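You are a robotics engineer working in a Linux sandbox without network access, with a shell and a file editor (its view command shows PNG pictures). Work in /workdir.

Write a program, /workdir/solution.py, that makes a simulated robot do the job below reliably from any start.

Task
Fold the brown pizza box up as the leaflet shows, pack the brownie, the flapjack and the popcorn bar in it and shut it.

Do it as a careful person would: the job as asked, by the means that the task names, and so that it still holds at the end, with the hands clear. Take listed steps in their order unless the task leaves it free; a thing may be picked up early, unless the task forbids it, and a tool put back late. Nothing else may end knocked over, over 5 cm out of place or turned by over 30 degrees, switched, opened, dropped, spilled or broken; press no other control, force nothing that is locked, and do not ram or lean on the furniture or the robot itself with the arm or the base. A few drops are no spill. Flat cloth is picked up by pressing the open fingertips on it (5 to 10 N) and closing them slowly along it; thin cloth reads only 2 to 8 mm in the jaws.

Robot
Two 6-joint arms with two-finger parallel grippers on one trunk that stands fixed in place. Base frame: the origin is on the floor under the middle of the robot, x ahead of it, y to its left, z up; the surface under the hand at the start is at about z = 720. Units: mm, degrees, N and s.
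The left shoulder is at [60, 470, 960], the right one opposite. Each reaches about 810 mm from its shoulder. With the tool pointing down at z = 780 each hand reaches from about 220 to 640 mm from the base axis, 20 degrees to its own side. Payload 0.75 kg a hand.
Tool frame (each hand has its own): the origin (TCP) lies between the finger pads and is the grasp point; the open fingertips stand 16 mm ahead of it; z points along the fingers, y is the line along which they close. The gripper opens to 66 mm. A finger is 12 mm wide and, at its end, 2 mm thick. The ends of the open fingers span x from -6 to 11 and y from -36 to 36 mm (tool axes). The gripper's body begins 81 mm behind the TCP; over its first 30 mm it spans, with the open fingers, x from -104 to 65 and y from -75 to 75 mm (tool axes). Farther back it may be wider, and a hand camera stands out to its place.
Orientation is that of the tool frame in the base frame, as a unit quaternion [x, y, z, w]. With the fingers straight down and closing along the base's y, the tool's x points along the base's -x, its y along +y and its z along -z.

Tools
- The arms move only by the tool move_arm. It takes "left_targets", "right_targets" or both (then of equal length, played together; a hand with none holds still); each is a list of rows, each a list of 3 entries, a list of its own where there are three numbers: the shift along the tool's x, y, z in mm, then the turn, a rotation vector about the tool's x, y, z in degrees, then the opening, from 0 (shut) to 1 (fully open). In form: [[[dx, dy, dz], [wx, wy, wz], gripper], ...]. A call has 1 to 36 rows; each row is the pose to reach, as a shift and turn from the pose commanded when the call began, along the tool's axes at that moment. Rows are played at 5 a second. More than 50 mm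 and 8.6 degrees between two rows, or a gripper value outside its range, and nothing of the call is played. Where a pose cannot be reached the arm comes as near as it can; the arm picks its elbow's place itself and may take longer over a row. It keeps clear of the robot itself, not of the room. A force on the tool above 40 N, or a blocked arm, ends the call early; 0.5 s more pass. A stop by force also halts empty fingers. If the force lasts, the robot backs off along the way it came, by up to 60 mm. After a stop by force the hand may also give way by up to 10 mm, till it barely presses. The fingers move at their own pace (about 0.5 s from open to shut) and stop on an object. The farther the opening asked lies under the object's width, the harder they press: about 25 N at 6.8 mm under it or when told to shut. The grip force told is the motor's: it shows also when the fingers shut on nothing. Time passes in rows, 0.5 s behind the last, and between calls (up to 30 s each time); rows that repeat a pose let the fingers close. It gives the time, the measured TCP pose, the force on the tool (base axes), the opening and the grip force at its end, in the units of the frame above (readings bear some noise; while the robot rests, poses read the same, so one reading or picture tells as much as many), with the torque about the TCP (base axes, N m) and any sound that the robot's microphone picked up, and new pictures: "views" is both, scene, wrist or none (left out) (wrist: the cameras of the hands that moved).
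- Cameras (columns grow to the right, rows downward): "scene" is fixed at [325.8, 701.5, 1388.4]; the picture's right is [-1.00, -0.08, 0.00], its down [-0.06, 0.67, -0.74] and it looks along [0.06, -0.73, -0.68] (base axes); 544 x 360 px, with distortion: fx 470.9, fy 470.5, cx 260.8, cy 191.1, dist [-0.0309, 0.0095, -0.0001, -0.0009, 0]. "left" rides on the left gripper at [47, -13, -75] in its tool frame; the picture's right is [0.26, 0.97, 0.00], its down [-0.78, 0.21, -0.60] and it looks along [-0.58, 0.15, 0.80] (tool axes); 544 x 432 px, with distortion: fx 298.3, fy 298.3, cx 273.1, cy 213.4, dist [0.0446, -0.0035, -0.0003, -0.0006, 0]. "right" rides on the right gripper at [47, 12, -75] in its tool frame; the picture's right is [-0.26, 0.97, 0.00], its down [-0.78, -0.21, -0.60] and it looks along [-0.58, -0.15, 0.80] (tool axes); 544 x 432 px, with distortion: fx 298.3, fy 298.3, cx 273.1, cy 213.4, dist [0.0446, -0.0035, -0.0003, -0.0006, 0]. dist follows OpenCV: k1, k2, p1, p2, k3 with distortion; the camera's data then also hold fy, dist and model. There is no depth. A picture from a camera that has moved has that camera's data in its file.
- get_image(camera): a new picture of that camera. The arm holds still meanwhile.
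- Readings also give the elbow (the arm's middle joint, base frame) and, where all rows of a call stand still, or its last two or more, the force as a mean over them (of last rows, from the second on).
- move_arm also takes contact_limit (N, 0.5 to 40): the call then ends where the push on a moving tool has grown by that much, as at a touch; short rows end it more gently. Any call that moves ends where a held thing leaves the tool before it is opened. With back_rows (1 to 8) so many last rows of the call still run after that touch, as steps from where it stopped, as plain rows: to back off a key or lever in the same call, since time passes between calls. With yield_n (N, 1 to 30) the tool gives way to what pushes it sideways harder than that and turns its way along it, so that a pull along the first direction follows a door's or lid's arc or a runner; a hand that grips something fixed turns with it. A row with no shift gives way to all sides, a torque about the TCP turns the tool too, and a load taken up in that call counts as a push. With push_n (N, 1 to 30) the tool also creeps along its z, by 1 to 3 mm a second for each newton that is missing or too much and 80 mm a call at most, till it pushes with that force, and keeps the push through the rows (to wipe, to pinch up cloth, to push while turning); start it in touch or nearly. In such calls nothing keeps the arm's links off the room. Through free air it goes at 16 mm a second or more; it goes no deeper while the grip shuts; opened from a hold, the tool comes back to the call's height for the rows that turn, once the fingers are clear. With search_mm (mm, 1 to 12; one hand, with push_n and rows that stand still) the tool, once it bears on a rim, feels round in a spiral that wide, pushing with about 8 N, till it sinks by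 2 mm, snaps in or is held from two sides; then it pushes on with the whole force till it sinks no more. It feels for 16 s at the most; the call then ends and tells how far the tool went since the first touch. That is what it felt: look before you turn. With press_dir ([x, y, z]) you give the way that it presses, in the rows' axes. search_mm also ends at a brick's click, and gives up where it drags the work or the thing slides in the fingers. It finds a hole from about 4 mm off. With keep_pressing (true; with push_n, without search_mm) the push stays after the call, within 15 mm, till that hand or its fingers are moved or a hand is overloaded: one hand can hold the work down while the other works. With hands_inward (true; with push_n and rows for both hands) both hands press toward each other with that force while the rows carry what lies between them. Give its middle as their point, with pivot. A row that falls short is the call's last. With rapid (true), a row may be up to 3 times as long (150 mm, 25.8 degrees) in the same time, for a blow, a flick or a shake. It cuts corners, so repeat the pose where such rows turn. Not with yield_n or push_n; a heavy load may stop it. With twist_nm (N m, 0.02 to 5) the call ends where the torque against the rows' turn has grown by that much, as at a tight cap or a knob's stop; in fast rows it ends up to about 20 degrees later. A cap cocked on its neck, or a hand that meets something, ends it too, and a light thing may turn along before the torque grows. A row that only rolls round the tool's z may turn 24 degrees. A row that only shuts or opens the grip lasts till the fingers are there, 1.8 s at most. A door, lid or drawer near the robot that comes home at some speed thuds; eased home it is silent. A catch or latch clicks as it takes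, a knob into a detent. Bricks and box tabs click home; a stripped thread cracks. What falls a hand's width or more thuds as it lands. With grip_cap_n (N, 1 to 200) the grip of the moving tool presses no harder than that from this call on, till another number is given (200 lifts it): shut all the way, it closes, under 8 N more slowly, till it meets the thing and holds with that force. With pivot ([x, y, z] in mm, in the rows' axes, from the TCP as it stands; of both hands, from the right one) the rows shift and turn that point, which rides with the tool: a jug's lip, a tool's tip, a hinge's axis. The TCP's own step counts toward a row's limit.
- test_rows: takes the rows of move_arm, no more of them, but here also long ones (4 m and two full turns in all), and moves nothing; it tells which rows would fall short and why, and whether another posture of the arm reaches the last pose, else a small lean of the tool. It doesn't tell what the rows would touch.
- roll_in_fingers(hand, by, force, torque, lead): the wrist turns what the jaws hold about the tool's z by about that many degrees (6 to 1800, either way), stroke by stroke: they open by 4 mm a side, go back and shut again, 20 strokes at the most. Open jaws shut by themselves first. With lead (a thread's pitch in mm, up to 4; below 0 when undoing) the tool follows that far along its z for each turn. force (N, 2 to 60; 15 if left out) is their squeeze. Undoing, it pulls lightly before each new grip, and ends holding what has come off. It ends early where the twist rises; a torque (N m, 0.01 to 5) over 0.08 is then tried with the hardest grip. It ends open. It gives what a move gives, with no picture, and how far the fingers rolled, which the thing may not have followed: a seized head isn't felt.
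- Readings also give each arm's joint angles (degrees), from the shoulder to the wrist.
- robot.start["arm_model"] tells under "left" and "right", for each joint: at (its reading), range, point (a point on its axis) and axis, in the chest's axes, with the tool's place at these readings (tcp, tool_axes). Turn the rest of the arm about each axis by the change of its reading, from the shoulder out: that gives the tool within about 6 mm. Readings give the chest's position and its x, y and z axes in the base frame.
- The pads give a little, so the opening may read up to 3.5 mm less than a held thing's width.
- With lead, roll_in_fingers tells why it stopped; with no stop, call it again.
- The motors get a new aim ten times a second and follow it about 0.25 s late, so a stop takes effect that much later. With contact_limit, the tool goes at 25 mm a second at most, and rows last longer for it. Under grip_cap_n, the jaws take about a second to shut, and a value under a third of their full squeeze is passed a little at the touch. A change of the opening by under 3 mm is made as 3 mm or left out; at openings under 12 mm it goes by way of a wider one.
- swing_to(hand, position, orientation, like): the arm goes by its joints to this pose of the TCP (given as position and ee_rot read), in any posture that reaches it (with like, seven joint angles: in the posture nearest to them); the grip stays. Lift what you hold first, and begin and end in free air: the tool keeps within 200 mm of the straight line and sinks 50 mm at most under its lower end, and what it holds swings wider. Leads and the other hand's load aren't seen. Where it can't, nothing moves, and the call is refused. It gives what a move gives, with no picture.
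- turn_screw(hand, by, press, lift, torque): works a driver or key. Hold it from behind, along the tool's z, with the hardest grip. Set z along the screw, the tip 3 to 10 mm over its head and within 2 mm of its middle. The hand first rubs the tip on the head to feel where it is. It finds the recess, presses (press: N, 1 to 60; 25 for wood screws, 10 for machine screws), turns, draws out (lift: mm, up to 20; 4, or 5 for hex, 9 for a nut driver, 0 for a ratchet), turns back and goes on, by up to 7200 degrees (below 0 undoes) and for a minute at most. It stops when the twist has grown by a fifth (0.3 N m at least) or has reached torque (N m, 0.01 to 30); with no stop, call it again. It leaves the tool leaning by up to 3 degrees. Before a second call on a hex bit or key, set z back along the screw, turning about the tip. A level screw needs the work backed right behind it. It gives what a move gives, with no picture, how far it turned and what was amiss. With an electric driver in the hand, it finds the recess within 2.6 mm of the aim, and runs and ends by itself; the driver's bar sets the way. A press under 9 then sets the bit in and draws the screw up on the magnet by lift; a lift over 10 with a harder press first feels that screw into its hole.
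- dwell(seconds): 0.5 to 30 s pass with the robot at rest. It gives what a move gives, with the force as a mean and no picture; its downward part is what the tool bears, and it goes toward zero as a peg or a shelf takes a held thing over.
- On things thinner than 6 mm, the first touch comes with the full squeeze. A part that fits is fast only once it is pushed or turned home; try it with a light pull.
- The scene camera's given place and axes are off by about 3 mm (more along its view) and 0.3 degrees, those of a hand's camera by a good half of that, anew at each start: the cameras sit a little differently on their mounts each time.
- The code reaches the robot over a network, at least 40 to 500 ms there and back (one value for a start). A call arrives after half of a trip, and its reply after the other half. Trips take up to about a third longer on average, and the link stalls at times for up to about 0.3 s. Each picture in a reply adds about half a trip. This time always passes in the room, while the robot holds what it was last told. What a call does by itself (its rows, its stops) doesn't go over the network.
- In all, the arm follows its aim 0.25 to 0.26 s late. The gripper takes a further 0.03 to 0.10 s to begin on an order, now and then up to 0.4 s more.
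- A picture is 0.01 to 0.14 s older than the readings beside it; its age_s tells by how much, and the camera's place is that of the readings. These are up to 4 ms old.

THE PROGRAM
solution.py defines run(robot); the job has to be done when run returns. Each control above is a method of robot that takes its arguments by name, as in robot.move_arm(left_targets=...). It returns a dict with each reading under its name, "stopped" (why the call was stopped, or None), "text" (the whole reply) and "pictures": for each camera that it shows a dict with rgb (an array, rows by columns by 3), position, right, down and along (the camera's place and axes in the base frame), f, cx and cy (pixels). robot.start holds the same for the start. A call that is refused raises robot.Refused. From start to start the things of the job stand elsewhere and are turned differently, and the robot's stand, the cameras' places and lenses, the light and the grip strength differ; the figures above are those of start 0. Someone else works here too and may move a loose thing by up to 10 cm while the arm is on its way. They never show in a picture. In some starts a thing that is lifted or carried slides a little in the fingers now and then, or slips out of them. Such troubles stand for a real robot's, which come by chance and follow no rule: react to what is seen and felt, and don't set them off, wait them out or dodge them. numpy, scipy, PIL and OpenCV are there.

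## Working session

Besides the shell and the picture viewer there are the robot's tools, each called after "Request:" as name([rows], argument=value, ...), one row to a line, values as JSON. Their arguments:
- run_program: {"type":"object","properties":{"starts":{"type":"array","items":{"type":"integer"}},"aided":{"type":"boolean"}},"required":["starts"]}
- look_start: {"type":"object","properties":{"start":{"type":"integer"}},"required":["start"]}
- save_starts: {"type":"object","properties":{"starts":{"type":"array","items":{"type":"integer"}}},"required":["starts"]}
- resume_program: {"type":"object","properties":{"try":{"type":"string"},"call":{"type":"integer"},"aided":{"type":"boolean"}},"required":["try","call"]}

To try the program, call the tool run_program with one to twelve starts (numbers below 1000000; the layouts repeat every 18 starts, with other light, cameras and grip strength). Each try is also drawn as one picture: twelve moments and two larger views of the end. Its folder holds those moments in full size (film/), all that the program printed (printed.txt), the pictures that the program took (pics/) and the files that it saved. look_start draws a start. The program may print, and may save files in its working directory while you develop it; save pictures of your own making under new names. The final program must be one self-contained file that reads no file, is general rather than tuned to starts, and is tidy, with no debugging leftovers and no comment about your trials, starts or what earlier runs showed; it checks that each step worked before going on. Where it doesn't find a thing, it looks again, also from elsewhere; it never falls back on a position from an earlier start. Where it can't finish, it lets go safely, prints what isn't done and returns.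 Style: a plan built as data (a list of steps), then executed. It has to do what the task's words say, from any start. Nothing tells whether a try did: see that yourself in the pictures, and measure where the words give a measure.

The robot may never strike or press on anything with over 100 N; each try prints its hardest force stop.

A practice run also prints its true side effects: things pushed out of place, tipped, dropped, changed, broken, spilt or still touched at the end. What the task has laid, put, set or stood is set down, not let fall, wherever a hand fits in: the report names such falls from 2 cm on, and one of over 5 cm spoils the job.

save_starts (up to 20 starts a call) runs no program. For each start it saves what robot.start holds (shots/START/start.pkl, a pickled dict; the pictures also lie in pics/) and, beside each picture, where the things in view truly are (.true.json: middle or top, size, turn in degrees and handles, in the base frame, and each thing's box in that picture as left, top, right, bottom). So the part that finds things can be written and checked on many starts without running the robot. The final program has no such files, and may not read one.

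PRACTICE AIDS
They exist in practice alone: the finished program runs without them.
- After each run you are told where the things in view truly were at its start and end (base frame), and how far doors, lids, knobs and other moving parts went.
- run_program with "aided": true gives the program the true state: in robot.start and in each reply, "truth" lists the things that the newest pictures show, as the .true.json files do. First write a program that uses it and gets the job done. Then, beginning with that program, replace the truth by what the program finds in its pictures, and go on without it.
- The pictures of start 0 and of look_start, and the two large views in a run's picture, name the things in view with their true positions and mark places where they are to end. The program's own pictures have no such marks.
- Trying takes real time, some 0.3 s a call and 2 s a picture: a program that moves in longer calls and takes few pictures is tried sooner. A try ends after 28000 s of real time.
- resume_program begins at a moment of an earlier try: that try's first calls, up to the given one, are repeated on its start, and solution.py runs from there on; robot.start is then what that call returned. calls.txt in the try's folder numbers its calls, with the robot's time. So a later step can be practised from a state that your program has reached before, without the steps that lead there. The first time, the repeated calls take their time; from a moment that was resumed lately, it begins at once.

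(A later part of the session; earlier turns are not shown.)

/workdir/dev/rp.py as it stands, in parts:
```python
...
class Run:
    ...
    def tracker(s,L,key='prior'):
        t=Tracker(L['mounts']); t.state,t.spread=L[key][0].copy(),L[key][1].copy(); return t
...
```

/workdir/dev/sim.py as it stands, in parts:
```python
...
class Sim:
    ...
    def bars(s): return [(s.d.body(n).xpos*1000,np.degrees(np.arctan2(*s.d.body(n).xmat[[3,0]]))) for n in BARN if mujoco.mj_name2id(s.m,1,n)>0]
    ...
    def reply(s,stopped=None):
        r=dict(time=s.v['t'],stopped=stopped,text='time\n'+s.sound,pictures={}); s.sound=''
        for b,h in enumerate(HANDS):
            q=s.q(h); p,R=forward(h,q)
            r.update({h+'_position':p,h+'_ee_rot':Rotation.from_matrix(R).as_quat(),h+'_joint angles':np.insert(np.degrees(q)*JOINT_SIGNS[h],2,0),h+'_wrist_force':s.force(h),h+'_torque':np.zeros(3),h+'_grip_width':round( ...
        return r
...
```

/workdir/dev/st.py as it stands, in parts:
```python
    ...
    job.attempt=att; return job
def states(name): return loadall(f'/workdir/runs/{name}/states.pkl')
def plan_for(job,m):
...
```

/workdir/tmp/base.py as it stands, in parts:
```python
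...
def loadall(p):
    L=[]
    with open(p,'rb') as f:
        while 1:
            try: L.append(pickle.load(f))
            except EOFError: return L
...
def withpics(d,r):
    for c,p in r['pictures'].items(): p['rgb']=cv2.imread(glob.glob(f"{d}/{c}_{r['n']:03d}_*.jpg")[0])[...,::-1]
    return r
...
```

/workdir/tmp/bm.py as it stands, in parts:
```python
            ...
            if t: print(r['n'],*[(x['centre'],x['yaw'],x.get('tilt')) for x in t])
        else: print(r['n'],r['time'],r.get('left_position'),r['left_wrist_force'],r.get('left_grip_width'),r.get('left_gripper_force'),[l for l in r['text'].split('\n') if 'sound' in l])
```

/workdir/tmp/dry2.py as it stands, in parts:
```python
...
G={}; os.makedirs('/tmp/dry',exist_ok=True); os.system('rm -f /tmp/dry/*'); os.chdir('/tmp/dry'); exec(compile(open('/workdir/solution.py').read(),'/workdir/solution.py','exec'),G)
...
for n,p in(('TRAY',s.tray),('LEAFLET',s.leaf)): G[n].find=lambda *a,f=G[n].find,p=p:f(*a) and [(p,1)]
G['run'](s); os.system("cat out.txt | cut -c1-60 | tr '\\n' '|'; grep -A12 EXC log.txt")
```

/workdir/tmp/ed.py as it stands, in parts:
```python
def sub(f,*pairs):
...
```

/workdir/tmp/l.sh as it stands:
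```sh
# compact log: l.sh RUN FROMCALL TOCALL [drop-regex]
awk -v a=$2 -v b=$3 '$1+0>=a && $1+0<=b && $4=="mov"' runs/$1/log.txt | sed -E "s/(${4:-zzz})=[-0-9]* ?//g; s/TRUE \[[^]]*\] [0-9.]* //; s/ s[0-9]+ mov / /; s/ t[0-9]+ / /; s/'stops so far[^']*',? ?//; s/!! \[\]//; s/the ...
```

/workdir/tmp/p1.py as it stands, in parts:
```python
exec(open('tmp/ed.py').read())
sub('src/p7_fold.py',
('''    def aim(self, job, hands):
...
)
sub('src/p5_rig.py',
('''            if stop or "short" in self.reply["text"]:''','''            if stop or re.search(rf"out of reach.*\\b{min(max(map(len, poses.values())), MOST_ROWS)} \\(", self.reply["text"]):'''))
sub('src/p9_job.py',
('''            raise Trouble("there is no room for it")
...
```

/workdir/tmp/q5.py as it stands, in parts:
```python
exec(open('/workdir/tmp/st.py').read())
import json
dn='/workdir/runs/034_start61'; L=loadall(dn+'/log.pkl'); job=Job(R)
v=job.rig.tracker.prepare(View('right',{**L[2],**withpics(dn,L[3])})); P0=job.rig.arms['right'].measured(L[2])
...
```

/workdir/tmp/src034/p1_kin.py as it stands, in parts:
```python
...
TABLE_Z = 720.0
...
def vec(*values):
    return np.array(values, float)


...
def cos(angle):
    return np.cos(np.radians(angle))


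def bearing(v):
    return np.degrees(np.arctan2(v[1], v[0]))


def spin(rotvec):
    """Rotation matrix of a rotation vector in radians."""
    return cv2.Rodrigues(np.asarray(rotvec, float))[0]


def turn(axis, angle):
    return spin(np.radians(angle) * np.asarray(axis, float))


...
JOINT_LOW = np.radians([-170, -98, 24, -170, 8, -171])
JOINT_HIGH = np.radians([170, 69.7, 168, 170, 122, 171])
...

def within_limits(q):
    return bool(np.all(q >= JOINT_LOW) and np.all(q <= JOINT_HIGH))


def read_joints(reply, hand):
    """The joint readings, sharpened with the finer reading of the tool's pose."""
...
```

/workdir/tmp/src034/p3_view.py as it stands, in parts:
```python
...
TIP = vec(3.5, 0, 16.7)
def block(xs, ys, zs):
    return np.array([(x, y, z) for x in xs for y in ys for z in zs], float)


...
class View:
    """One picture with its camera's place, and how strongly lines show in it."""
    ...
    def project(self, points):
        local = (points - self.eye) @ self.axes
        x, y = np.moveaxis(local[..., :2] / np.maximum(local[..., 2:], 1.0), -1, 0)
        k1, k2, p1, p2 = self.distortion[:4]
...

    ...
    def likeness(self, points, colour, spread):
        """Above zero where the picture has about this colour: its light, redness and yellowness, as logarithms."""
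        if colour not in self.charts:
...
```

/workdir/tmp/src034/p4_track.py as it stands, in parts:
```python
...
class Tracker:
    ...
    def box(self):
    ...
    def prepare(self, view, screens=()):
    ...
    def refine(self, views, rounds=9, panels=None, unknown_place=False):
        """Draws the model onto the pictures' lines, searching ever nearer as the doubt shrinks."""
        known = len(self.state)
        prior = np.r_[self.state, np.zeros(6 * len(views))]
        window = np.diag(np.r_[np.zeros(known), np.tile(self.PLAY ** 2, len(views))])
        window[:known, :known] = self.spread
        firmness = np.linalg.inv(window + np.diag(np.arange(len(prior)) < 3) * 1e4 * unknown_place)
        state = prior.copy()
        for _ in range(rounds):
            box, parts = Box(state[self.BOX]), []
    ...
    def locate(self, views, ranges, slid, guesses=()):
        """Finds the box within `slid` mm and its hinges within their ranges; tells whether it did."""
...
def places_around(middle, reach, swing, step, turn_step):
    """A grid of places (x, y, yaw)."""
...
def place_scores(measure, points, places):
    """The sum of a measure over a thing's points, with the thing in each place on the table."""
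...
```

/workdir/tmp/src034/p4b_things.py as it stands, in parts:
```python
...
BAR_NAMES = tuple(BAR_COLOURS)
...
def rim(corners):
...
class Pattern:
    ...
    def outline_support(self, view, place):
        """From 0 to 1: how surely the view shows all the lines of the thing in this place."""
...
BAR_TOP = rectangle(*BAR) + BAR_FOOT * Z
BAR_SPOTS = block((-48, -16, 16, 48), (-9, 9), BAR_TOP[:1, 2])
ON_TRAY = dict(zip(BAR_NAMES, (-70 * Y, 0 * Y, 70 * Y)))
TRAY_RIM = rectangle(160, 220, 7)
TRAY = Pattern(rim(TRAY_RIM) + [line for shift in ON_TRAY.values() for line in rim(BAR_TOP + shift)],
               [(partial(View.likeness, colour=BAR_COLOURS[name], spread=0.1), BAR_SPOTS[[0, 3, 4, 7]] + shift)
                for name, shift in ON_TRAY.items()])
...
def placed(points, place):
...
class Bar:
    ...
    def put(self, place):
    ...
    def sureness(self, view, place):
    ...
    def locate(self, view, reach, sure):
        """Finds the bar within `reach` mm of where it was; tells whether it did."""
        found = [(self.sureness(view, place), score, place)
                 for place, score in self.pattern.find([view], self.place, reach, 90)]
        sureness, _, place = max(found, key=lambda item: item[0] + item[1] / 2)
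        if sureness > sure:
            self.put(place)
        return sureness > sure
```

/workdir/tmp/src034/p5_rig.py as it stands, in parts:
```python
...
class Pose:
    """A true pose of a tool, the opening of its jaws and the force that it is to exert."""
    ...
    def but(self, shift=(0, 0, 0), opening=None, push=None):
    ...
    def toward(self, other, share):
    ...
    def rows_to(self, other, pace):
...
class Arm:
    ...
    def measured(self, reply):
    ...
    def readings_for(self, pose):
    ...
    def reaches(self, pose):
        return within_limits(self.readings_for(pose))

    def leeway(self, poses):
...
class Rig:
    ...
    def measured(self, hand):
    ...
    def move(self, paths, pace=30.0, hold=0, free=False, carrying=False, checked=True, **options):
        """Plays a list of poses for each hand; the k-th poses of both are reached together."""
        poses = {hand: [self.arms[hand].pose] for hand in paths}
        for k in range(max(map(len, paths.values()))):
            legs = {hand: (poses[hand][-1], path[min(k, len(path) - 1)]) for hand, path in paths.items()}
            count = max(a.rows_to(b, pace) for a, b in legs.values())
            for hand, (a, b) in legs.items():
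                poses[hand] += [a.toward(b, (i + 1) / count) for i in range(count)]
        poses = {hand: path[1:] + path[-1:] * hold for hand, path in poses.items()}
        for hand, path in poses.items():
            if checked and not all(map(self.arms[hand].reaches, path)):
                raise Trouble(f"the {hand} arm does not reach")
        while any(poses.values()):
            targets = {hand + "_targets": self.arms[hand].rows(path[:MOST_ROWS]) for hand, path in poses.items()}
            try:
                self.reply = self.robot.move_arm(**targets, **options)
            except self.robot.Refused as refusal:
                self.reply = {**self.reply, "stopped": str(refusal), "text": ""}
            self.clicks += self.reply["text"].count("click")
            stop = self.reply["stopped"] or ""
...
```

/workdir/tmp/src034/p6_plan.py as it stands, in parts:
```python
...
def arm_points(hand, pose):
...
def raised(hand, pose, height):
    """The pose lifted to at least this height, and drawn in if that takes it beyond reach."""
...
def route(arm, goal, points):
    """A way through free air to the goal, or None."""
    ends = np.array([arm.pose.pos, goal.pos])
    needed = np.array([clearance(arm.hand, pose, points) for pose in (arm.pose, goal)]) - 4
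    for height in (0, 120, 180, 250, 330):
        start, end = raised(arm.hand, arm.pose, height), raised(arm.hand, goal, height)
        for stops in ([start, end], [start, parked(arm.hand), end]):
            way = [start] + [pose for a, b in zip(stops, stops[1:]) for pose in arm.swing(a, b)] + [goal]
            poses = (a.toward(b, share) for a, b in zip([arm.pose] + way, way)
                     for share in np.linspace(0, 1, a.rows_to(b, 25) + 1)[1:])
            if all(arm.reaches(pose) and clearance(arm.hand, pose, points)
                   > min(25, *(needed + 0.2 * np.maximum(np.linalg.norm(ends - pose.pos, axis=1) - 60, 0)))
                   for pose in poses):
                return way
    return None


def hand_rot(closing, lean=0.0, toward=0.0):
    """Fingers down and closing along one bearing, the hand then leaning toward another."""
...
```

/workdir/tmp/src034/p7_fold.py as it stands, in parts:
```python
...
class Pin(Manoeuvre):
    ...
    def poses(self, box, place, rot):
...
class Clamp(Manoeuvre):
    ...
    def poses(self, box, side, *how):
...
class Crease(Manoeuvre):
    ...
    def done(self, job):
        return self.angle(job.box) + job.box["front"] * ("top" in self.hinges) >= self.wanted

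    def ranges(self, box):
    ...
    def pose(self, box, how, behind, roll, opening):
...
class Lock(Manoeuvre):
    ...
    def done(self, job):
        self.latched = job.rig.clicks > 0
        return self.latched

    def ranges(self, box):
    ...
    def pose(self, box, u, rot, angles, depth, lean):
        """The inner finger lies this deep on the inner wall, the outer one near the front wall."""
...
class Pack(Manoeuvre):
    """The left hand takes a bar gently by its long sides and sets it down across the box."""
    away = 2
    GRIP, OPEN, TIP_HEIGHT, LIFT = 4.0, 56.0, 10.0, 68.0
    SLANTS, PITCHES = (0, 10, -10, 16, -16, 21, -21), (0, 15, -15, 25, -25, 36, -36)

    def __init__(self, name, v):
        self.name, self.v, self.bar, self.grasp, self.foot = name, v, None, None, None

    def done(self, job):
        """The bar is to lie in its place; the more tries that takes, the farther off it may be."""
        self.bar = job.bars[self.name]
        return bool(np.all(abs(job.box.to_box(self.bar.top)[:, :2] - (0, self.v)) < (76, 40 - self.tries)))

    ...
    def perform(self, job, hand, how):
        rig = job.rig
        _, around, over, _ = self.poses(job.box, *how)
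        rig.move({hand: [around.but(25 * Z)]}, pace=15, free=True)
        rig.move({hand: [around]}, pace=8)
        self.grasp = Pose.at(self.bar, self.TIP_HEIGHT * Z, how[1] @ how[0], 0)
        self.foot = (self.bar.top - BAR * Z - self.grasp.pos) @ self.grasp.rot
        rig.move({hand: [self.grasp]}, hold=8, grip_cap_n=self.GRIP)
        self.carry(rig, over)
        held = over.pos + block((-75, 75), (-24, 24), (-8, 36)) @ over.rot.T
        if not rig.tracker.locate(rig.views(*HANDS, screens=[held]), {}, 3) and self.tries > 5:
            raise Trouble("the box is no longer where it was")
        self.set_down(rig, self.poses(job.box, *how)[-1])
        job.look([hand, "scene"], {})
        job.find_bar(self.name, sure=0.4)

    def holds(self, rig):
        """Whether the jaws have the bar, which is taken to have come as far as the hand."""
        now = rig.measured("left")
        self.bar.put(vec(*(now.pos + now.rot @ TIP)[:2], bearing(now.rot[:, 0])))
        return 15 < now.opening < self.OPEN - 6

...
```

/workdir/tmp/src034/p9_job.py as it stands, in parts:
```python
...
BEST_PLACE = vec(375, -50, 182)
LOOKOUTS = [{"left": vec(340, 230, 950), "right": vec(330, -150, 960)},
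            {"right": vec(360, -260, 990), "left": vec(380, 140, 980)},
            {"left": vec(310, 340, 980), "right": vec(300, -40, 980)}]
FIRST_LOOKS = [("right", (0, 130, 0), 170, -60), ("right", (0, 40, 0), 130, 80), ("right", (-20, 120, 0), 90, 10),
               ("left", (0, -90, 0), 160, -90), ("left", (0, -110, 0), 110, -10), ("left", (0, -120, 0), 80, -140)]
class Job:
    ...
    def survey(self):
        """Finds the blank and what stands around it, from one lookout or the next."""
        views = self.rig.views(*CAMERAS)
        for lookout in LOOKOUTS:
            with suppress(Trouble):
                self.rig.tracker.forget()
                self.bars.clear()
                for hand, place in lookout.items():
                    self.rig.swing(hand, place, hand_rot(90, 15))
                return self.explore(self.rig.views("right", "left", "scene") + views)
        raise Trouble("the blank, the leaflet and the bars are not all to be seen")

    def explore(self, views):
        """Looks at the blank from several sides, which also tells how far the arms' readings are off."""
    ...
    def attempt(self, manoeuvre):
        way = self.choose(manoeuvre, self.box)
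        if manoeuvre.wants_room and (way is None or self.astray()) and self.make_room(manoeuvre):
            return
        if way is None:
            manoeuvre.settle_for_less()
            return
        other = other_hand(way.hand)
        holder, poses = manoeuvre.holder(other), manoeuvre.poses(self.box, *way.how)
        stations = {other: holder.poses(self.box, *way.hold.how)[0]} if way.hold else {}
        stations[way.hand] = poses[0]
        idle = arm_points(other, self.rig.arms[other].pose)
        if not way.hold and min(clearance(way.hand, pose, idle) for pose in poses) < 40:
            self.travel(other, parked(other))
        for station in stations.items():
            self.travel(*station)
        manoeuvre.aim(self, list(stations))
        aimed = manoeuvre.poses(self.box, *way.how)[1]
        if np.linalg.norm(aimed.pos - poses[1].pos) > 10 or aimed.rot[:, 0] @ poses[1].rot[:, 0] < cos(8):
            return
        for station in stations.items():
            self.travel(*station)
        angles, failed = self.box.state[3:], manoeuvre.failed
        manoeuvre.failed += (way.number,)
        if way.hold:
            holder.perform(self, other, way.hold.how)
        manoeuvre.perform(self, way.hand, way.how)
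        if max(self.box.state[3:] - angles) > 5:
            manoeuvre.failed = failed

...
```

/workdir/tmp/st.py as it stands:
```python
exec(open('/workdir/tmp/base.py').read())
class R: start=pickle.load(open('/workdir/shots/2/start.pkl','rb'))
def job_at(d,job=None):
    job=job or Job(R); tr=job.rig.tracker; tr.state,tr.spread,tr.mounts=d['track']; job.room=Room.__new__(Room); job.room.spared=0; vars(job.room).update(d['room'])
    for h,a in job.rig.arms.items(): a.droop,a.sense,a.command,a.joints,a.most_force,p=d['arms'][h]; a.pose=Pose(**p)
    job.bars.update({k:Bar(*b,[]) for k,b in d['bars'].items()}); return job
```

```bash
cd /workdir && python3 - <<'E'
exec(open('tmp/ed.py').read())
sub('src/p1_kin.py',('''def within_limits(q):
    return bool(np.all(q >= JOINT_LOW) and np.all(q <= JOINT_HIGH))


''',''))
sub('src/p5_rig.py',
('''        return within_limits(self.readings_for(pose))
''','''        """A joint that stands beyond its limit already may stay about there."""
        now, joints = self.readings_for(self.pose), self.readings_for(pose)
        return bool(np.all(joints > np.minimum(JOINT_LOW, now) - 0.01)
                    and np.all(joints < np.maximum(JOINT_HIGH, now) + 0.01))

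    def attainable(self, path):
        """The path with the hand rolled back wherever the last joint would pass its limit."""
        rolls = np.unwrap([self.readings_for(pose)[5] for pose in path])
        backs = np.clip(rolls, min(JOINT_LOW[5], rolls[0]), max(JOINT_HIGH[5], rolls[0])) - rolls
        return [Pose(pose.pos, pose.rot @ spin(back * Z), pose.opening, pose.push) for pose, back in zip(path, backs)]
'''),
('''        poses = {hand: path[1:] + path[-1:] * hold for hand, path in poses.items()}
        for hand, path in poses.items():
            if checked and not all(map(self.arms[hand].reaches, path)):
''','''        poses = {hand: self.arms[hand].attainable(path + path[-1:] * hold)[1:] for hand, path in poses.items()}
        for hand, path in poses.items():
            if checked and not all(map(self.arms[hand].reaches, path)):
'''))
sub('src/p6_plan.py',
('''        start, end = raised(arm.hand, arm.pose, height), raised(arm.hand, goal, height)
''','''        start, end = (arm.attainable([pose, raised(arm.hand, pose, height)])[1] for pose in (arm.pose, goal))
'''),
('''            poses = (a.toward(b, share) for a, b in zip([arm.pose] + way, way)
                     for share in np.linspace(0, 1, a.rows_to(b, 25) + 1)[1:])
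''','''            poses = arm.attainable([arm.pose] + [a.toward(b, share) for a, b in zip([arm.pose] + way, way)
                                                 for share in np.linspace(0, 1, a.rows_to(b, 25) + 1)[1:]])[1:]
'''))
sub('src/p9_job.py',
(('LOOKOUTS = ','FIRST_LOOKS'),'''LOOKOUTS = [(15, {"left": vec(340, 230, 950), "right": vec(330, -150, 960)}),
            (28, {"left": vec(330, 260, 990), "right": vec(335, -80, 990)}),
            (15, {"right": vec(360, -260, 990), "left": vec(380, 140, 980)}),
            (15, {"left": vec(310, 340, 980), "right": vec(300, -40, 980)})]
'''),
("for lookout in LOOKOUTS","for lean, lookout in LOOKOUTS"),
('''hand_rot(90, 15))
                return self.explore(self.rig.views("right", "left", "scene") + views)
''','''hand_rot(90, lean))
                views = self.rig.views("right", "left", "scene") + views
                return self.explore(views)
'''),
('''        idle = arm_points(other, self.rig.arms[other].pose)
''','''        idle, failed = arm_points(other, self.rig.arms[other].pose), manoeuvre.failed
        manoeuvre.failed += (way.number,)
'''),
('''< cos(8):
            return
''','''< cos(8):
            manoeuvre.failed = failed
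            return
'''),
('''        angles, failed = self.box.state[3:], manoeuvre.failed
        manoeuvre.failed += (way.number,)
''','''        angles = self.box.state[3:]
'''))
sub('src/p7_fold.py',
('''        _, around, over, _ = self.poses(job.box, *how)
        rig.move({hand: [around.but(25 * Z)]}, pace=15, free=True)
        rig.move({hand: [around]}, pace=8)
''','''        above, around, over, _ = self.poses(job.box, *how)
        rig.move({hand: [around.but(23 * Z)]}, pace=15, hold=2, free=True)
        if not ((self.tries < 5 or self.still_there(rig)) and self.gets_around(rig, around)):
            rig.move({hand: [above]}, pace=15, free=True)
            return
'''),
('''    def holds(self, rig):
''','''    def still_there(self, rig):
        """Whether a last look from close by shows the bar where it was."""
        seen = copy(self.bar)
        return (seen.locate(rig.tracker.prepare(*rig.views("left")), 30, 0.3)
                and np.all(abs((seen.top - self.bar.top) @ self.bar.axes) < (16, 9, 1)))

    def gets_around(self, rig, around):
        """Sinks in short steps; stops where a finger is felt to land on something."""
        free = rig.reply["left_wrist_force"][2]
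        for height in range(15, -1, -3):
            rig.move({"left": [around.but(height * Z)]}, pace=8, hold=2)
            if rig.reply["left_wrist_force"][2] > free + 7 - self.tries / 2:
                return False
        return True

    def holds(self, rig):
'''),
('''        self.latched = job.rig.clicks > 0
        return self.latched
''','''        self.latched = job.rig.clicks > 0
        return self.latched
'''))
E
grep -n "def prepare" -A28 src/p4_track.py | cut -d- -f2-; cat > tmp/q6.py <<'E'
exec(open('/workdir/tmp/st.py').read())
ims=[]
for dn in sorted(glob.glob('/workdir/runs/034*')):
    L=loadall(dn+'/log.pkl'); S=loadall(dn+'/states.pkl'); o=[]
    for a,r in zip(L,L[1:]):
        if r['tag'] in('s11','s12','s13') and 'left' in r['pictures'] and 25<a.get('left_grip_width',0)<40:
            job=job_at([s for s in S if s['call']<=r['n']][-1]); name=BAR_NAMES[int(r['tag'][1:])-11]; bar=job.bars[name]
            v=job.rig.tracker.prepare(View('left',{**a,**withpics(dn,r)})); now=job.rig.arms['left'].measured(a); tip=now.pos+now.rot@TIP
            v.eye=v.eye-Z*(tip[2]-TABLE_Z-13.5); bar.put(vec(*tip[:2],bearing(now.rot[:,0]))); p0=bar.place; res=[]
            for sh in((0,0),(0,14),(30,0),(0,-45)):
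                bar.put(p0+turn(Z,p0[2])@(*sh,0)); s=copy(bar); ok=s.locate(v,30,.3); d=abs((s.top-bar.top)@bar.axes).max(0)
                res.append(int(ok and all(d<(16,9,1))))
                if sh==(0,0): t=f'{s.sureness(v,s.place):.2f} {d[0]:.0f},{d[1]:.0f}'
            o.append(t+' '+''.join(map(str,res))+' |')
    print(dn[-2:],*o)
E
OMP_NUM_THREADS=1 python3 tmp/q6.py
```

```text
101:    def prepare(self, view, screens=()):
        self.aim(view, self.state, np.zeros(6))
        shapes = [PLATFORM_BLOCK, *screens]
        for hand in HANDS:
            pieces = arm_shapes(hand, self.true_joints(hand, view.joints[hand]), view.opening[hand])
            shapes += pieces[:2] if hand == view.name else pieces
        view.cover(shapes)
        return view

    @staticmethod
    def strokes_in(view, box, panels=None):
        """The strokes that the view shows: their numbers, middles and pixels, and which are dark lines."""
        rims, dark = STROKES.seen_from(box, view.eye)
        chosen = np.arange(len(dark)) if panels is None else np.flatnonzero(panels[STROKES.panel])
        points = STROKES.place(box, rims, chosen)
        pixels, middles = view.project(points), points[:, 0].mean(1)
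        shown = view.sample(view.clear, pixels[:, 0, ::4]).all(1) & ((middles - view.eye) @ view.axes[:, 2] > 30)
        shown &= np.linalg.norm(pixels[:, 0, -1] - pixels[:, 0, 0], axis=1) > 2.5
        shown[shown] = ~box.hides(view.eye, middles[shown])
        return chosen[shown], middles[shown], pixels[shown], dark[chosen[shown]]

    @staticmethod
    def box_rates(box, chosen, middles, rates):
        """Pixels that each stroke moves for each unit of the box's state."""
        columns = [rates[:, 0], rates[:, 1], np.cross(middles - box.origin, rates)[:, 2] * np.radians(1)]
        for i, panel in enumerate(PANELS[1:], 1):
            moment = np.cross(middles - box.corners(panel.name)[0], rates) @ box.rots[i] @ panel.axis
            columns.append(moment * np.radians(1) * CARRIES[i, STROKES.panel[chosen]])
        return np.stack(columns, 1)
55 0.46 34,12 0000 | 0.16 0,0 0000 | 0.03 0,0 0000 |
56 0.30 4,8 1000 | 0.17 0,0 0000 | 0.03 0,0 0000 |
57 0.11 0,0 0000 | 0.18 0,0 0000 | 0.03 0,0 0000 |
58 0.06 0,0 0000 | 0.19 0,0 0000 | 0.14 0,0 0000 |
59 0.01 0,0 0000 | 0.01 0,0 0000 | 0.00 0,0 0000 |
60 0.13 0,0 0000 | 0.18 0,0 0000 | 0.19 0,0 0000 |
61
64 0.11 0,0 0000 | 0.00 0,0 0000 | 0.13 0,0 0000 |
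65 0.12 0,0 0000 | 0.09 0,0 0000 | 0.08 0,0 0000 |
69 0.08 0,0 0000 | 0.04 0,0 0000 | 0.08 0,0 0000 |
70 0.01 0,0 0000 | 0.06 0,0 0000 | 0.01 0,0 0000 |
71 0.10 0,0 0000 | 0.02 0,0 0000 | 0.04 0,0 0000 |
```

```bash
cd /workdir && python3 - <<'E'
s=open('tmp/q6.py').read()
s=s.replace("            o.append(t+","""            bar.put(p0); im=v.rgb[...,::-1].copy(); im[v.clear==0]//=2; cv2.polylines(im,[v.project(np.vstack([np.linspace(a_,b_,9) for a_,b_ in rim(bar.top)])).astype(np.int32)],True,(0,255,0)); ims.append(im); t+=f' o{bar.pattern.outline_support(v,p0):.2f} l{bar.likeness(v,placed(BAR_SPOTS,p0)).mean():.2f}'
            o.append(t+""").replace("runs/034*","runs/034*5[569]")+"\nmont(ims,'/workdir/tmp/a.png',3,.65,list(map(str,range(20))))\n"
open('tmp/q7.py','w').write(s)
E
OMP_NUM_THREADS=1 python3 tmp/q7.py; grep -n "def likeness" -A12 src/p3_view.py | cut -d- -f2-; grep -n "def cover" -A22 src/p3_view.py | cut -d- -f2-
```

```text
55 0.46 34,12 o0.21 l0.47 0000 | 0.16 0,0 o0.20 l0.30 0000 | 0.03 0,0 o0.04 l0.24 0000 |
56 0.30 4,8 o0.03 l0.48 1000 | 0.17 0,0 o0.18 l0.43 0000 | 0.03 0,0 o0.04 l0.30 0000 |
59 0.01 0,0 o0.02 l0.32 0000 | 0.01 0,0 o0.01 l0.38 0000 | 0.00 0,0 o0.00 l0.31 0000 |
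147:    def likeness(self, points, colour, spread):
        """Above zero where the picture has about this colour: its light, redness and yellowness, as logarithms."""
        if colour not in self.charts:
            misfit = (((self.colours - colour) / (spread * vec(5.5, 1, 1.45))) ** 2).sum(2)
            self.charts[colour] = ((np.exp(-0.5 * misfit) - 0.25) * self.clear[::2, ::2]).astype(np.float32)
        return self.sample(self.charts[colour], self.project(points) / 2)

    def browner(self, pairs):
        """Above zero where the first point of a pair shows darker and warmer than the second."""
        pixels = self.project(pairs)
        brown = self.sample(self.colours @ np.float32([-2, 6, 5]), pixels / 2)
        return (np.clip(brown[..., 0] - brown[..., 1], -0.3, 1) - 0.25) * self.sample(self.clear, pixels).all(-1)

64:    def cover(self, shapes):
        """Marks the pixels as unusable that these convex shapes may hide."""
        self.clear[:] = 1
        for shape in shapes:
            depth = (shape - self.eye) @ self.axes[:, 2] - 8
            ahead = depth > 0
            cuts = [a + (b - a) * da / (da - db) for a, da in zip(shape[ahead], depth[ahead])
                    for b, db in zip(shape[~ahead], depth[~ahead])]
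            if ahead.any():
                pixels = np.clip(self.project(np.array([*shape[ahead], *cuts])), -2e4, 2e4)
                cv2.fillConvexPoly(self.clear, cv2.convexHull(pixels.astype(np.int32)), 0)
        self.clear = cv2.erode(self.clear, np.ones((11, 11), np.uint8), borderValue=0)

    @staticmethod
    def sample(image, pixels):
        flat = pixels.reshape(-1, 2).astype(np.float32)
        grid = np.resize(flat, (len(flat) // 512 + 1, 512, 2))
        values = cv2.remap(image, grid, None, cv2.INTER_LINEAR).reshape(-1, *image.shape[2:])
        return values[:len(flat)].reshape(pixels.shape[:-1] + image.shape[2:])

    def strength(self, pixels, dark):
        """How far strokes (..., rim, sample, 2) stand out of the noise; nan where they are covered."""
        along = pixels[..., 0, -1, :] - pixels[..., 0, 0, :]
```

View /workdir/tmp/a.png

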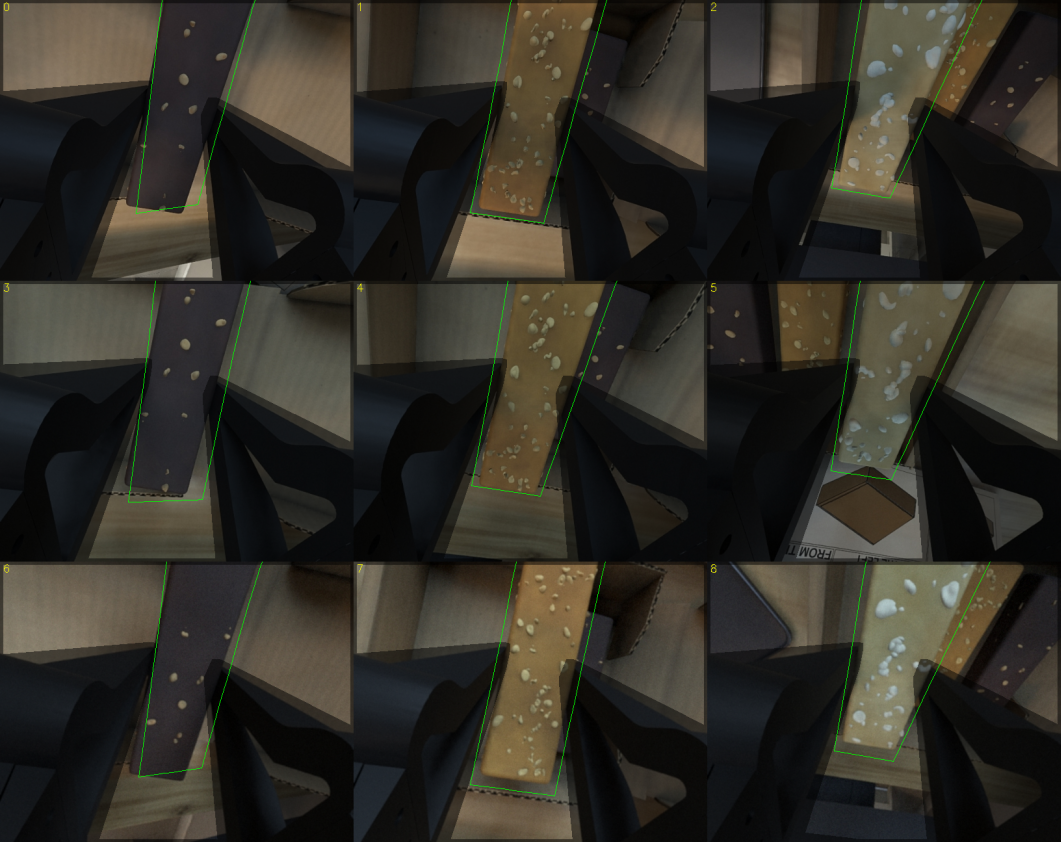

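```bash
cd /workdir && python3 - <<'E'
exec(open('tmp/ed.py').read())
sub('src/p7_fold.py',
(('    def still_there(self, rig):','    def gets_around'),''),
('''        if not ((self.tries < 5 or self.still_there(rig)) and self.gets_around(rig, around)):
''','''        there = self.tries < 5 or self.bar.still_there(rig.tracker.prepare(*rig.views(hand)))
        if not (there and self.gets_around(rig, around)):
'''))
sub('src/p4b_things.py',
('''ON_TRAY = dict''','''BAR_FACE = block(range(-54, 55, 6), range(-14, 15, 4), BAR_TOP[:1, 2])
ON_TRAY = dict'''),
('''        return sureness > sure
''','''        return sureness > sure

    def still_there(self, view):
        """Whether a view from close by shows the bar's colour where the bar was."""
        places = places_around(self.place, 42, 0, 2, 1)
        scores = place_scores(partial(self.likeness, view), BAR_FACE, places) / len(BAR_FACE)
        shift = (places[scores.argmax()] - self.place) @ self.axes
        return scores.max() > 0.03 and abs(shift[0]) < 17 and abs(shift[1]) < 8
'''))
E
cat > tmp/q6.py <<'E'
exec(open('/workdir/tmp/st.py').read())
def info(bar,v):
    places = places_around(bar.place, 42, 0, 2, 1); sc = place_scores(partial(bar.likeness, v), BAR_FACE, places) / len(BAR_FACE); sh=(places[sc.argmax()] - bar.place) @ bar.axes
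    p0=bar.place; res=''
    for s in((0,0),(0,14),(30,0),(-30,0),(0,-50)): bar.put(p0+turn(Z,p0[2])@(*s,0)); res+=str(int(bar.still_there(v)))
    bar.put(p0); return f'{sc.max():.2f} {sh[0]:.0f},{sh[1]:.0f}'+(' '+res)*(res!='10000')+' |'
for dn in sorted(glob.glob('/workdir/runs/034*')):
    L=loadall(dn+'/log.pkl'); S=loadall(dn+'/states.pkl'); o=[]; o2=[]
    for a,r,b in zip(L,L[1:],L[2:]):
        if r['tag'] in('s11','s12','s13') and 'left' in r['pictures'] and 'left_grip_width' in a and (25<a['left_grip_width']<40 or 50<b.get('left_grip_width',0)<58):
            job=job_at([s for s in S if s['call']<=r['n']][-1]); name=BAR_NAMES[int(r['tag'][1:])-11]; bar=job.bars[name]
            v=job.rig.tracker.prepare(View('left',{**a,**withpics(dn,r)})); now=job.rig.arms['left'].measured(a); tip=now.pos+now.rot@TIP
            if a['left_grip_width']<40: v.eye=v.eye-Z*(tip[2]-TABLE_Z-13.5); bar.put(vec(*tip[:2],bearing(now.rot[:,0]))); o.append(info(bar,v))
            else: bar.locate(v,30,.1); o2.append(info(bar,v))
    print(dn[-2:],*o,' TRAY',*o2)
E
OMP_NUM_THREADS=1 python3 tmp/q6.py
```

```text
55 0.51 -2,4 | 0.38 -12,0 | 0.33 -12,0 |  TRAY 0.57 -4,4 | 0.51 3,-4 | 0.44 -4,4 |
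56 0.47 0,2 | 0.41 -8,0 | 0.28 6,-0 |  TRAY 0.66 -4,-1 | 0.62 1,-2 | 0.55 13,-2 10100 |
57 0.52 -8,2 10010 | 0.42 -2,-0 | 0.37 8,0 |  TRAY 0.68 -4,2 | 0.60 -3,3 | 0.56 19,3 00100 |
58 0.51 -1,4 | 0.40 -6,2 | 0.33 -4,0 |  TRAY 0.53 1,-4 | 0.55 -1,-3 | 0.63 3,-1 |
59 0.44 -6,4 | 0.47 2,-0 | 0.36 -4,0 |  TRAY 0.66 -6,-3 | 0.62 -3,-3 | 0.56 2,-4 |
60 0.40 -2,4 | 0.42 -4,0 | 0.32 -2,0 |  TRAY 0.65 -3,-3 | 0.63 -3,-3 | 0.62 -3,-1 | 0.53 38,-2 00000 |
61  TRAY
64 0.50 -10,5 | 0.29 -20,2 00010 | 0.32 0,0 |  TRAY 0.63 3,2 | 0.58 -1,2 | 0.59 -3,1 |
65 0.47 -4,4 | 0.39 6,0 | 0.37 6,0 |  TRAY 0.68 4,2 | 0.65 -1,3 | 0.58 21,3 00100 |
69 0.48 -1,4 | 0.44 -14,3 10010 | 0.36 -28,-0 00010 |  TRAY 0.67 -3,-1 | 0.59 -1,3 | 0.60 -3,3 |
70 0.44 -10,4 10010 | 0.33 4,4 | 0.33 -0,2 |  TRAY 0.56 -4,3 | 0.49 -0,4 |
71 0.12 -0,-8 00000 | 0.20 -4,1 | 0.51 -13,-0 |  TRAY
```

```bash
cd /workdir && python3 - <<'E'
exec(open('tmp/ed.py').read())
sub('src/p7_fold.py',
('''    away = 2
''','''    tries, away = 12, 2
'''),
("(76, 40 - self.tries)","(76, 43 - self.tries)"),
("{}, 3) and self.tries > 5:","{}, 3) and self.tries > 7:"),
("there = self.tries < 5 or","there = self.tries < 8 or"),
("free + 7 - self.tries / 2","free + 7 - self.tries / 3"))
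sub('src/p4b_things.py',("abs(shift[0]) < 17 and abs(shift[1]) < 8","abs(shift[0]) < 22 and abs(shift[1]) < 9"))
E
cat dev/oracle.py; echo "Bar.still_there=lambda *a:True" >> dev/oracle.py; export OMP_NUM_THREADS=1; timeout 500 python3 dev/loc.py "[7,8]" 0 2; timeout 200 python3 dev/loc.py "[10,12]" 11 15
```

```text
NOISE=float(os.environ.get('NOISE',.7))
def measure_mount(v): return None
class View:
    def likeness(s): pass
    def __init__(s,*a): pass
def oracle_look(job,*a,**k):
    s=job.sim; b=s.box(); n=s.rng.normal(size=Box.SIZE)*np.r_[NOISE,NOISE,.15,(abs(b.state[3:])>3)*1.2]; job.rig.tracker.state[:Box.SIZE]=b.state+n; job.find_bar()
def oracle_bars(job,*a,**k):
    for n,(p,y) in zip(BARN,job.sim.bars()):
        b=job.bars.setdefault(n,Bar(vec(*p[:2],y),(0,0,0),[])); b.put(vec(*p[:2],b.place[2]+(y-b.place[2]+90)%180-90))
Job.find_bar=oracle_bars; Rig.views=lambda *a,**k:[]; Tracker.locate=lambda *a:True
Job.look=oracle_look
def oracle_survey(job):
    s=job.sim; job.look()
    for h in HANDS: job.rig.tracker.state[Tracker.PART[h]]=s.rng.normal(size=6)*vec(.06,.04,.06,.15,.15,.3)
    for a in job.rig.arms.values(): a.droop*=0
    leaf,tray=placed(PAGE,s.leaf),placed(TRAY_RIM*(1,1,-.4),s.tray)
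    job.room=Room([fill(leaf,15),fill(tray,12)],s.flat)
_mv=Rig.move
def mv_logged(self,paths,*a,**k):
    try: return _mv(self,paths,*a,**k)
    except Trouble as e:
        if 'reach' in str(e): raise Trouble(str(e)+str([(i,np.degrees(self.arms[h].readings_for(p))) for h in paths for i,p in enumerate(paths[h]) if not self.arms[h].reaches(p)][:2]))
        raise
Rig.move=mv_logged
def why(job,m,box,n=12):
    solid,card=job.obstacles(box,m.away>0)
    for hand,how in list(m.choices(box))[:n]:
        P=m.poses(box,*how); a=job.rig.arms[hand]; q=np.degrees([a.readings_for(p) for p in P]); d=np.minimum(q-np.degrees(JOINT_LOW),np.degrees(JOINT_HIGH)-q); H=m.holder(other_hand(hand)); h=H and job.choose(H,box,9,-9,np.vstack([arm_points(hand,p) for p in some(P)]))
        print(hand,[x for x in how if np.ndim(x)==0],f'lee {a.leeway(P):.0f} q{d.min(0).argmin()+1}@{d.min(1).argmin()}/{len(P)} solid {min(clearance(hand,p,solid) for p in some(P)):.0f} card {min(clearance(hand,p,card,False) for p in some(P)):.0f} table {min((BODY_POINTS@p.rot[2]).min()+p.pos[2]-720 for p in P):.0f} y {min(p.pos[1] for p in P)-job.room.last_y:.0f} hold',h and round(h.ease,2))
7: 276s (38) drag[294.  10. 148.], drag[286.  21. 159.] HIT['tray/inner:4'], drag[294.  -3. 158.], drag[285.   6. 168.], FS=17, FS=90, -, NS=19 FS=89, NS=89
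8: 232s (27) drag[ 322. -128.  155.], drag[ 312. -119.  168.], FS=18, FS=91, -, NS=17 FS=89, NS=91 FS=86
multiprocessing.pool.RemoteTraceback: 
"""
Traceback (most recent call last):
  File "/workdir/dev/loc.py", line 35, in one
    try: job.carry_out(PLAN[i][1])
         ~~~~~~~~~~~~~^^^^^^^^^^^^
  File "/workdir/src/p9_job.py", line 266, in carry_out
    self.attempt(manoeuvre)
    ~~~~~~~~~~~~^^^^^^^^^^^
  File "/workdir/dev/loc.py", line 27, in attempt
    try: return att(m)
                ~~~^^^
  File "/workdir/src/p9_job.py", line 232, in attempt
    manoeuvre.perform(self, way.hand, way.how)
    ~~~~~~~~~~~~~~~~~^^^^^^^^^^^^^^^^^^^^^^^^^
  File "/workdir/src/p7_fold.py", line 708, in perform
    there = self.tries < 8 or self.bar.still_there(rig.tracker.prepare(*rig.views(hand)))
                                                   ~~~~~~~~~~~~~~~~~~~^^^^^^^^^^^^^^^^^^
TypeError: Tracker.prepare() missing 1 required positional argument: 'view'
"""

The above exception was the direct cause of the following exception:

Traceback (most recent call last):
  File "/workdir/dev/loc.py", line 43, in <module>
    for r in (mp.Pool(2).imap(one,sts) if len(sts)>1 else map(one,sts)): print(r,flush=True)
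              ^^^^^^^^^^^^^^^^^^^^^^^^^^^^^^^^^^^^^^^^^^^^^^^^^^^^^^^^
TypeError: Tracker.prepare() missing 1 required positional argument: 'view'
```

```bash
cd /workdir && echo "Tracker.prepare=lambda *a:None" >> dev/oracle.py; export OMP_NUM_THREADS=1; timeout 200 python3 dev/loc.py "[10,12]" 11 15; grep -n "STEP 6" -A16 runs/034_start70/out.txt | cut -d- -f2- | tr '\n' '|'; bash tmp/l.sh 034_start70 185 345 'NS|FS|NFE|FFE|NBE|FBE' | grep -v "g66.0\|g65.9" | cut -c1-100; grep TRUE runs/034_start70/log.txt | awk '$1>185 && $1<350' | grep -o "^[0-9]*\|TRUE [^t]*\|front=[-0-9]*\|top=[-0-9]*\|inner=[-0-9]*" | tr '\n' ' ' | sed 's/ \([0-9]*\) TRUE/\n\1/g' | awk '{k=$2$3$6$7$8; if(k!=p) print; p=k}'
```

```text
10: 1238s (27) flap=72, P[ 2.  5. 15.], P[  1. -41.  15.], back=90 lid=93 flap=86 NBE=95
12: 1125s (24) back=31, P[-3.  4. 15.], P[ -2. -42.  15.], -, -, back=90 lid=91 flap=91
21:STEP 6 t493|188 Carry [404. -16. 201.] |188 Crease |195 Crease top=4|208 Crease |220 Crease |231 Crease |242 Crease |253 Crease |264 Carry [404. -14. 205.] |264 Crease |271 Crease |284 Crease |296 Crease |308 Lock front=89 top=89/81 inner=89/98 NFE=87|331 Square top=89 inner=89|STEP 7 t894|191 r5: e[1 -1.3 -1.5] F[11 4 3] g35.5/0.0 
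192 r10: e[-1.2 2.2 1.2] F[15 9 4] g2.2/31.0 
202 z[1.4 0.9] l7: e[0.1 1.4 -1.6] F[1 -12 16] g61.2/6.1 
203 l34: e[2.6 8.2 -8.3] F[1 -4 4] g0.0/0.0 
213 z[1.6 -1.5] l9: e[-0.7 1.8 -1.3] F[-2 1 11] g65.4/0.1 
214 z[1.4 0.8] l7: e[-0.9 -0.3 -1.7] F[3 -12 15] g61.8/5.3 
215 l34: e[2.7 8.3 -9.1] F[0 -4 2] g0.0/5.4 
224 z[-1.1 1.3] l9: e[0.7 -2.2 -1.2] F[1 -2 16] g65.7/0.0 
225 z[1 1.5] l7: e[-0.2 -0.1 -1.6] F[3 -12 12] g59.4/5.0 
226 l34: e[3.5 7 -8.2] F[2 -9 3] g0.0/14.0 
236 z[0.7 1.1] l7: e[-1.4 1.7 -2 ] F[2 -12 15] g61.8/5.9 
237 l34: e[-2.4 7.1 -3.6] F[-2 3 9] g49.7/7.9 
238 l15: e[-1.5 -0 -0.7] F[-3 9 -3] g65.7/0.1 
240 l6: e[0.5 -0.9 -0.5] F[-6 9 -3] g65.7/0.1 
243 l6: e[-0.1 0.3 -0.3] F[3 -9 2] g65.7/0.1 
245 l2: e[-1.9 1.9 0.5] F[1 -3 1] g65.7/0.0 
246 z[-1.7 1.2] l9: e[0.7 0.7 -1.6] F[-2 4 13] g65.4/0.1 
247 z[0.8 1.5] l7: e[1.1 -0.3 -1.7] F[2 -12 13] g61.8/5.4 
248 l34: e[4.5 7.7 -9.3] F[-0 -1 1] g0.0/17.0 
249 l21: e[0.7 -1.7 -1.3] F[-3 10 -3] g65.7/0.0 
251 l6: e[-0.3 -2.3 1.6] F[-5 9 -2] g65.7/0.1 
254 l6: e[1.6 -0.2 1.3] F[1 -7 2] g65.7/0.2 
256 l2: e[1 -0.7 -0.6] F[2 -7 3] g65.7/0.0 
257 z[-1.7 1.4] l9: e[-1.2 2.1 -1.5] F[-1 -0 17] g65.7/0.0 
258 z[0.6 1.4] l7: e[-1.1 4.5 -1.9] F[2 -13 18] g63.7/6.6 
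259 l34: e[-2.7 8.7 -3.7] F[0 -6 11] g49.7/8.3 
267 r5: e[0.1 -0.3 -2.2] F[-2 0 3] g36.1/0.0 
268 r6: e[-0.9 2.1 -0.5] F[8 5 3] g2.0/31.3 
278 z[1.4 0.5] l7: e[-0.4 3.4 -1.8] F[1 -12 14] g61.8/3.9 
279 z[7.3 7.3] l34: e[3 9.8 -11.1] F[-0 -3 1] g0.0/24.5 
280 l21: e[2 1.4 -0.7] F[-1 9 -3] g65.8/0.0 
282 l6: e[-0.3 -0.1 -1 ] F[1 -14 0] g65.8/0.0 
285 l36: e[-0.7 1 1.1] F[2 -7 1] g65.8/0.1 
286 l8: e[-0.3 1.7 2.1] F[1 -6 3] g65.8/0.0 
288 l3: e[0.3 0.2 -0 ] F[1 -2 2] g65.8/0.1 
289 z[1.3 -1.7] l9: e[-0.5 0.7 -1.5] F[-1 4 14] g65.7/0.1 
290 z[1.2 0.4] l7: e[-0.8 0.8 -2 ] F[1 -13 16] g62.3/5.9 
291 l34: e[1.1 7.4 -10.3] F[0 -4 2] g0.0/10.0 
301 z[1 -1.8] l9: e[1 -0.2 -1.8] F[0 1 19] g65.3/0.1 
302 z[1.4 0.8] l7: e[0.6 2.6 -1.7] F[1 -12 15] g59.8/6.1 
303 l34: e[-0.3 8 -3.5] F[-1 -1 9] g49.0/5.9 
313 r6: e[1.1 -2.4 -0.5] F[11 1 5] g0.0/23.9 
314 z[3 3] r7: e[-1.9 -1.1 2.5] F[-1 -0 19] g0.0/24.1 
315 z[2.2 2.2] l8: e[-2.3 1 1 ] F[2 -5 4] g0.0/24.8 
316 l35: e[0.5 -3 -3 ] F[2 -9 5] g54.7/0.2 
317 l4: e[0.5 -1.3 -1.4] F[2 -8 6] g54.9/0.6 
318 l6: e[0.4 0.2 2.7] F[1 -11 9] g48.0/1.2 
319 l8: e[0.7 1.5 0.3] F[-0 -0 0] g34.5/2.2 !! ['stopped in row 8 (left hand): the held thing left t
320 z[3.5 3.5] r1: e[-2.1 -1.1 3 ] F[11 2 6] g0.0/24.7 
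321 l5: e[0.5 0 -0.5] F[4 -13 6] g28.2/1.2 
322 l11: e[0.6 0.1 -0.5] F[2 -10 5] g28.2/1.3 
323 l10: e[0.8 2.5 2.9] F[-3 13 -1] g8.8/28.7 
324 l12: e[0.4 -2.1 5.2] F[3 -13 21] g9.4/30.3 !! ['heard: click, click']
343 r5: e[-0.9 -0.2 -1.9] F[17 5 2] g35.9/0.0 
344 r10: e[-1.6 3.7 1.4] F[-12 -2 -3] g2.2/31.3 
186 TRUE [414.0, -72.0, 721.0] 193.0 
187 [414.0, -72.0, 721.0] 193.0 
194 [407.0, -15.0, 722.0] 200.0 
205 [410.0, -19.0, 722.0] 200.0  inner=-1 top=4 front=-1
207 [410.0, -19.0, 722.0] 200.0  front=-1 top=4 inner=-1
211 [410.0, -19.0, 722.0] 200.0  inner=-1 top=4 front=-1
217 [413.0, -19.0, 722.0] 200.0  inner=-1 top=5 front=-1
219 [413.0, -19.0, 722.0] 200.0  front=-1 top=5 inner=-1
222 [413.0, -19.0, 722.0] 200.0  inner=-1 top=5 front=-1
228 [419.0, -23.0, 722.0] 199.0  inner=-2 top=5 front=-1
230 [419.0, -23.0, 722.0] 199.0  front=-1 top=5 inner=-2
233 [419.0, -23.0, 722.0] 199.0  inner=-2 top=5 front=-1
239 [421.0, -31.0, 722.0] 199.0  inner=-1 top=7
250 [425.0, -33.0, 722.0] 199.0  inner=-2 top=7 front=-1
261 [427.0, -44.0, 722.0] 199.0  top=7
270 [408.0, -13.0, 722.0] 205.0  top=7
281 [409.0, -17.0, 722.0] 205.0  inner=-1 top=7 front=-1
283 [409.0, -17.0, 722.0] 205.0  front=-1 top=7 inner=-1
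287 [409.0, -17.0, 722.0] 205.0  inner=-1 top=7 front=-1
293 [411.0, -18.0, 722.0] 205.0  inner=-1 top=7 front=-1
295 [411.0, -18.0, 722.0] 205.0  front=-1 top=7 inner=-1
299 [411.0, -18.0, 722.0] 205.0  inner=-1 top=7 front=-1
305 [414.0, -26.0, 722.0] 205.0  inner=-1 top=8
307 [414.0, -26.0, 722.0] 205.0  top=8 inner=-1
311 [414.0, -26.0, 722.0] 205.0  inner=-1 top=8
329 [413.0, -23.0, 721.0] 205.0  top=81 inner=98 front=90
338 [413.0, -22.0, 722.0] 205.0  top=88 inner=92 front=89
346 [408.0, -53.0, 721.0] 176.0  top=88 inner=92 front=89
349 [408.0, -53.0, 721.0] 176.0  inner=92 
```

```bash
cd /workdir && python3 - <<'E'
exec(open('tmp/ed.py').read())
sub('src/p7_fold.py',
('''        return self.angle(job.box) + job.box["front"] * ("top" in self.hinges) >= self.wanted
''','''        """Toward the last tries a few degrees less will do."""
        angle = self.angle(job.box) + job.box["front"] * ("top" in self.hinges)
        return angle >= self.wanted - max(4 - self.tries / 3, 0)
'''))
E
X="LIMIT=100*60" python3 dev/mk.py aided 0 15 && rm -rf tmp/src035 && cp -r src tmp/src035 && cat > tmp/q8.py <<'E'
# survey on the dry sim only
s=open('/workdir/tmp/dry2.py').read().replace("G['run'](s)","G['STEPS']=(0,1); G['run'](s)"); exec(s)
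E
OMP_NUM_THREADS=1 timeout 500 python3 tmp/q8.py 8
```

```text
LOST@1/0.1|LOST@2/0.1|LOST@3/0.1|LOST@4/0.1|LOST@5/0.1|LOST@6/0.1|STEP 0 t41|LOST@7/3|LOST@8/36|LOST@9/125|21 Drag [ 322. -127.  154.] |21 Swivel [ 322. -127.  154.] |LOST@10/3|35 Swivel [ 311. -117.  167.] |49 Crease FS=17|61 Side FS=91|END t188 cpu46|
```

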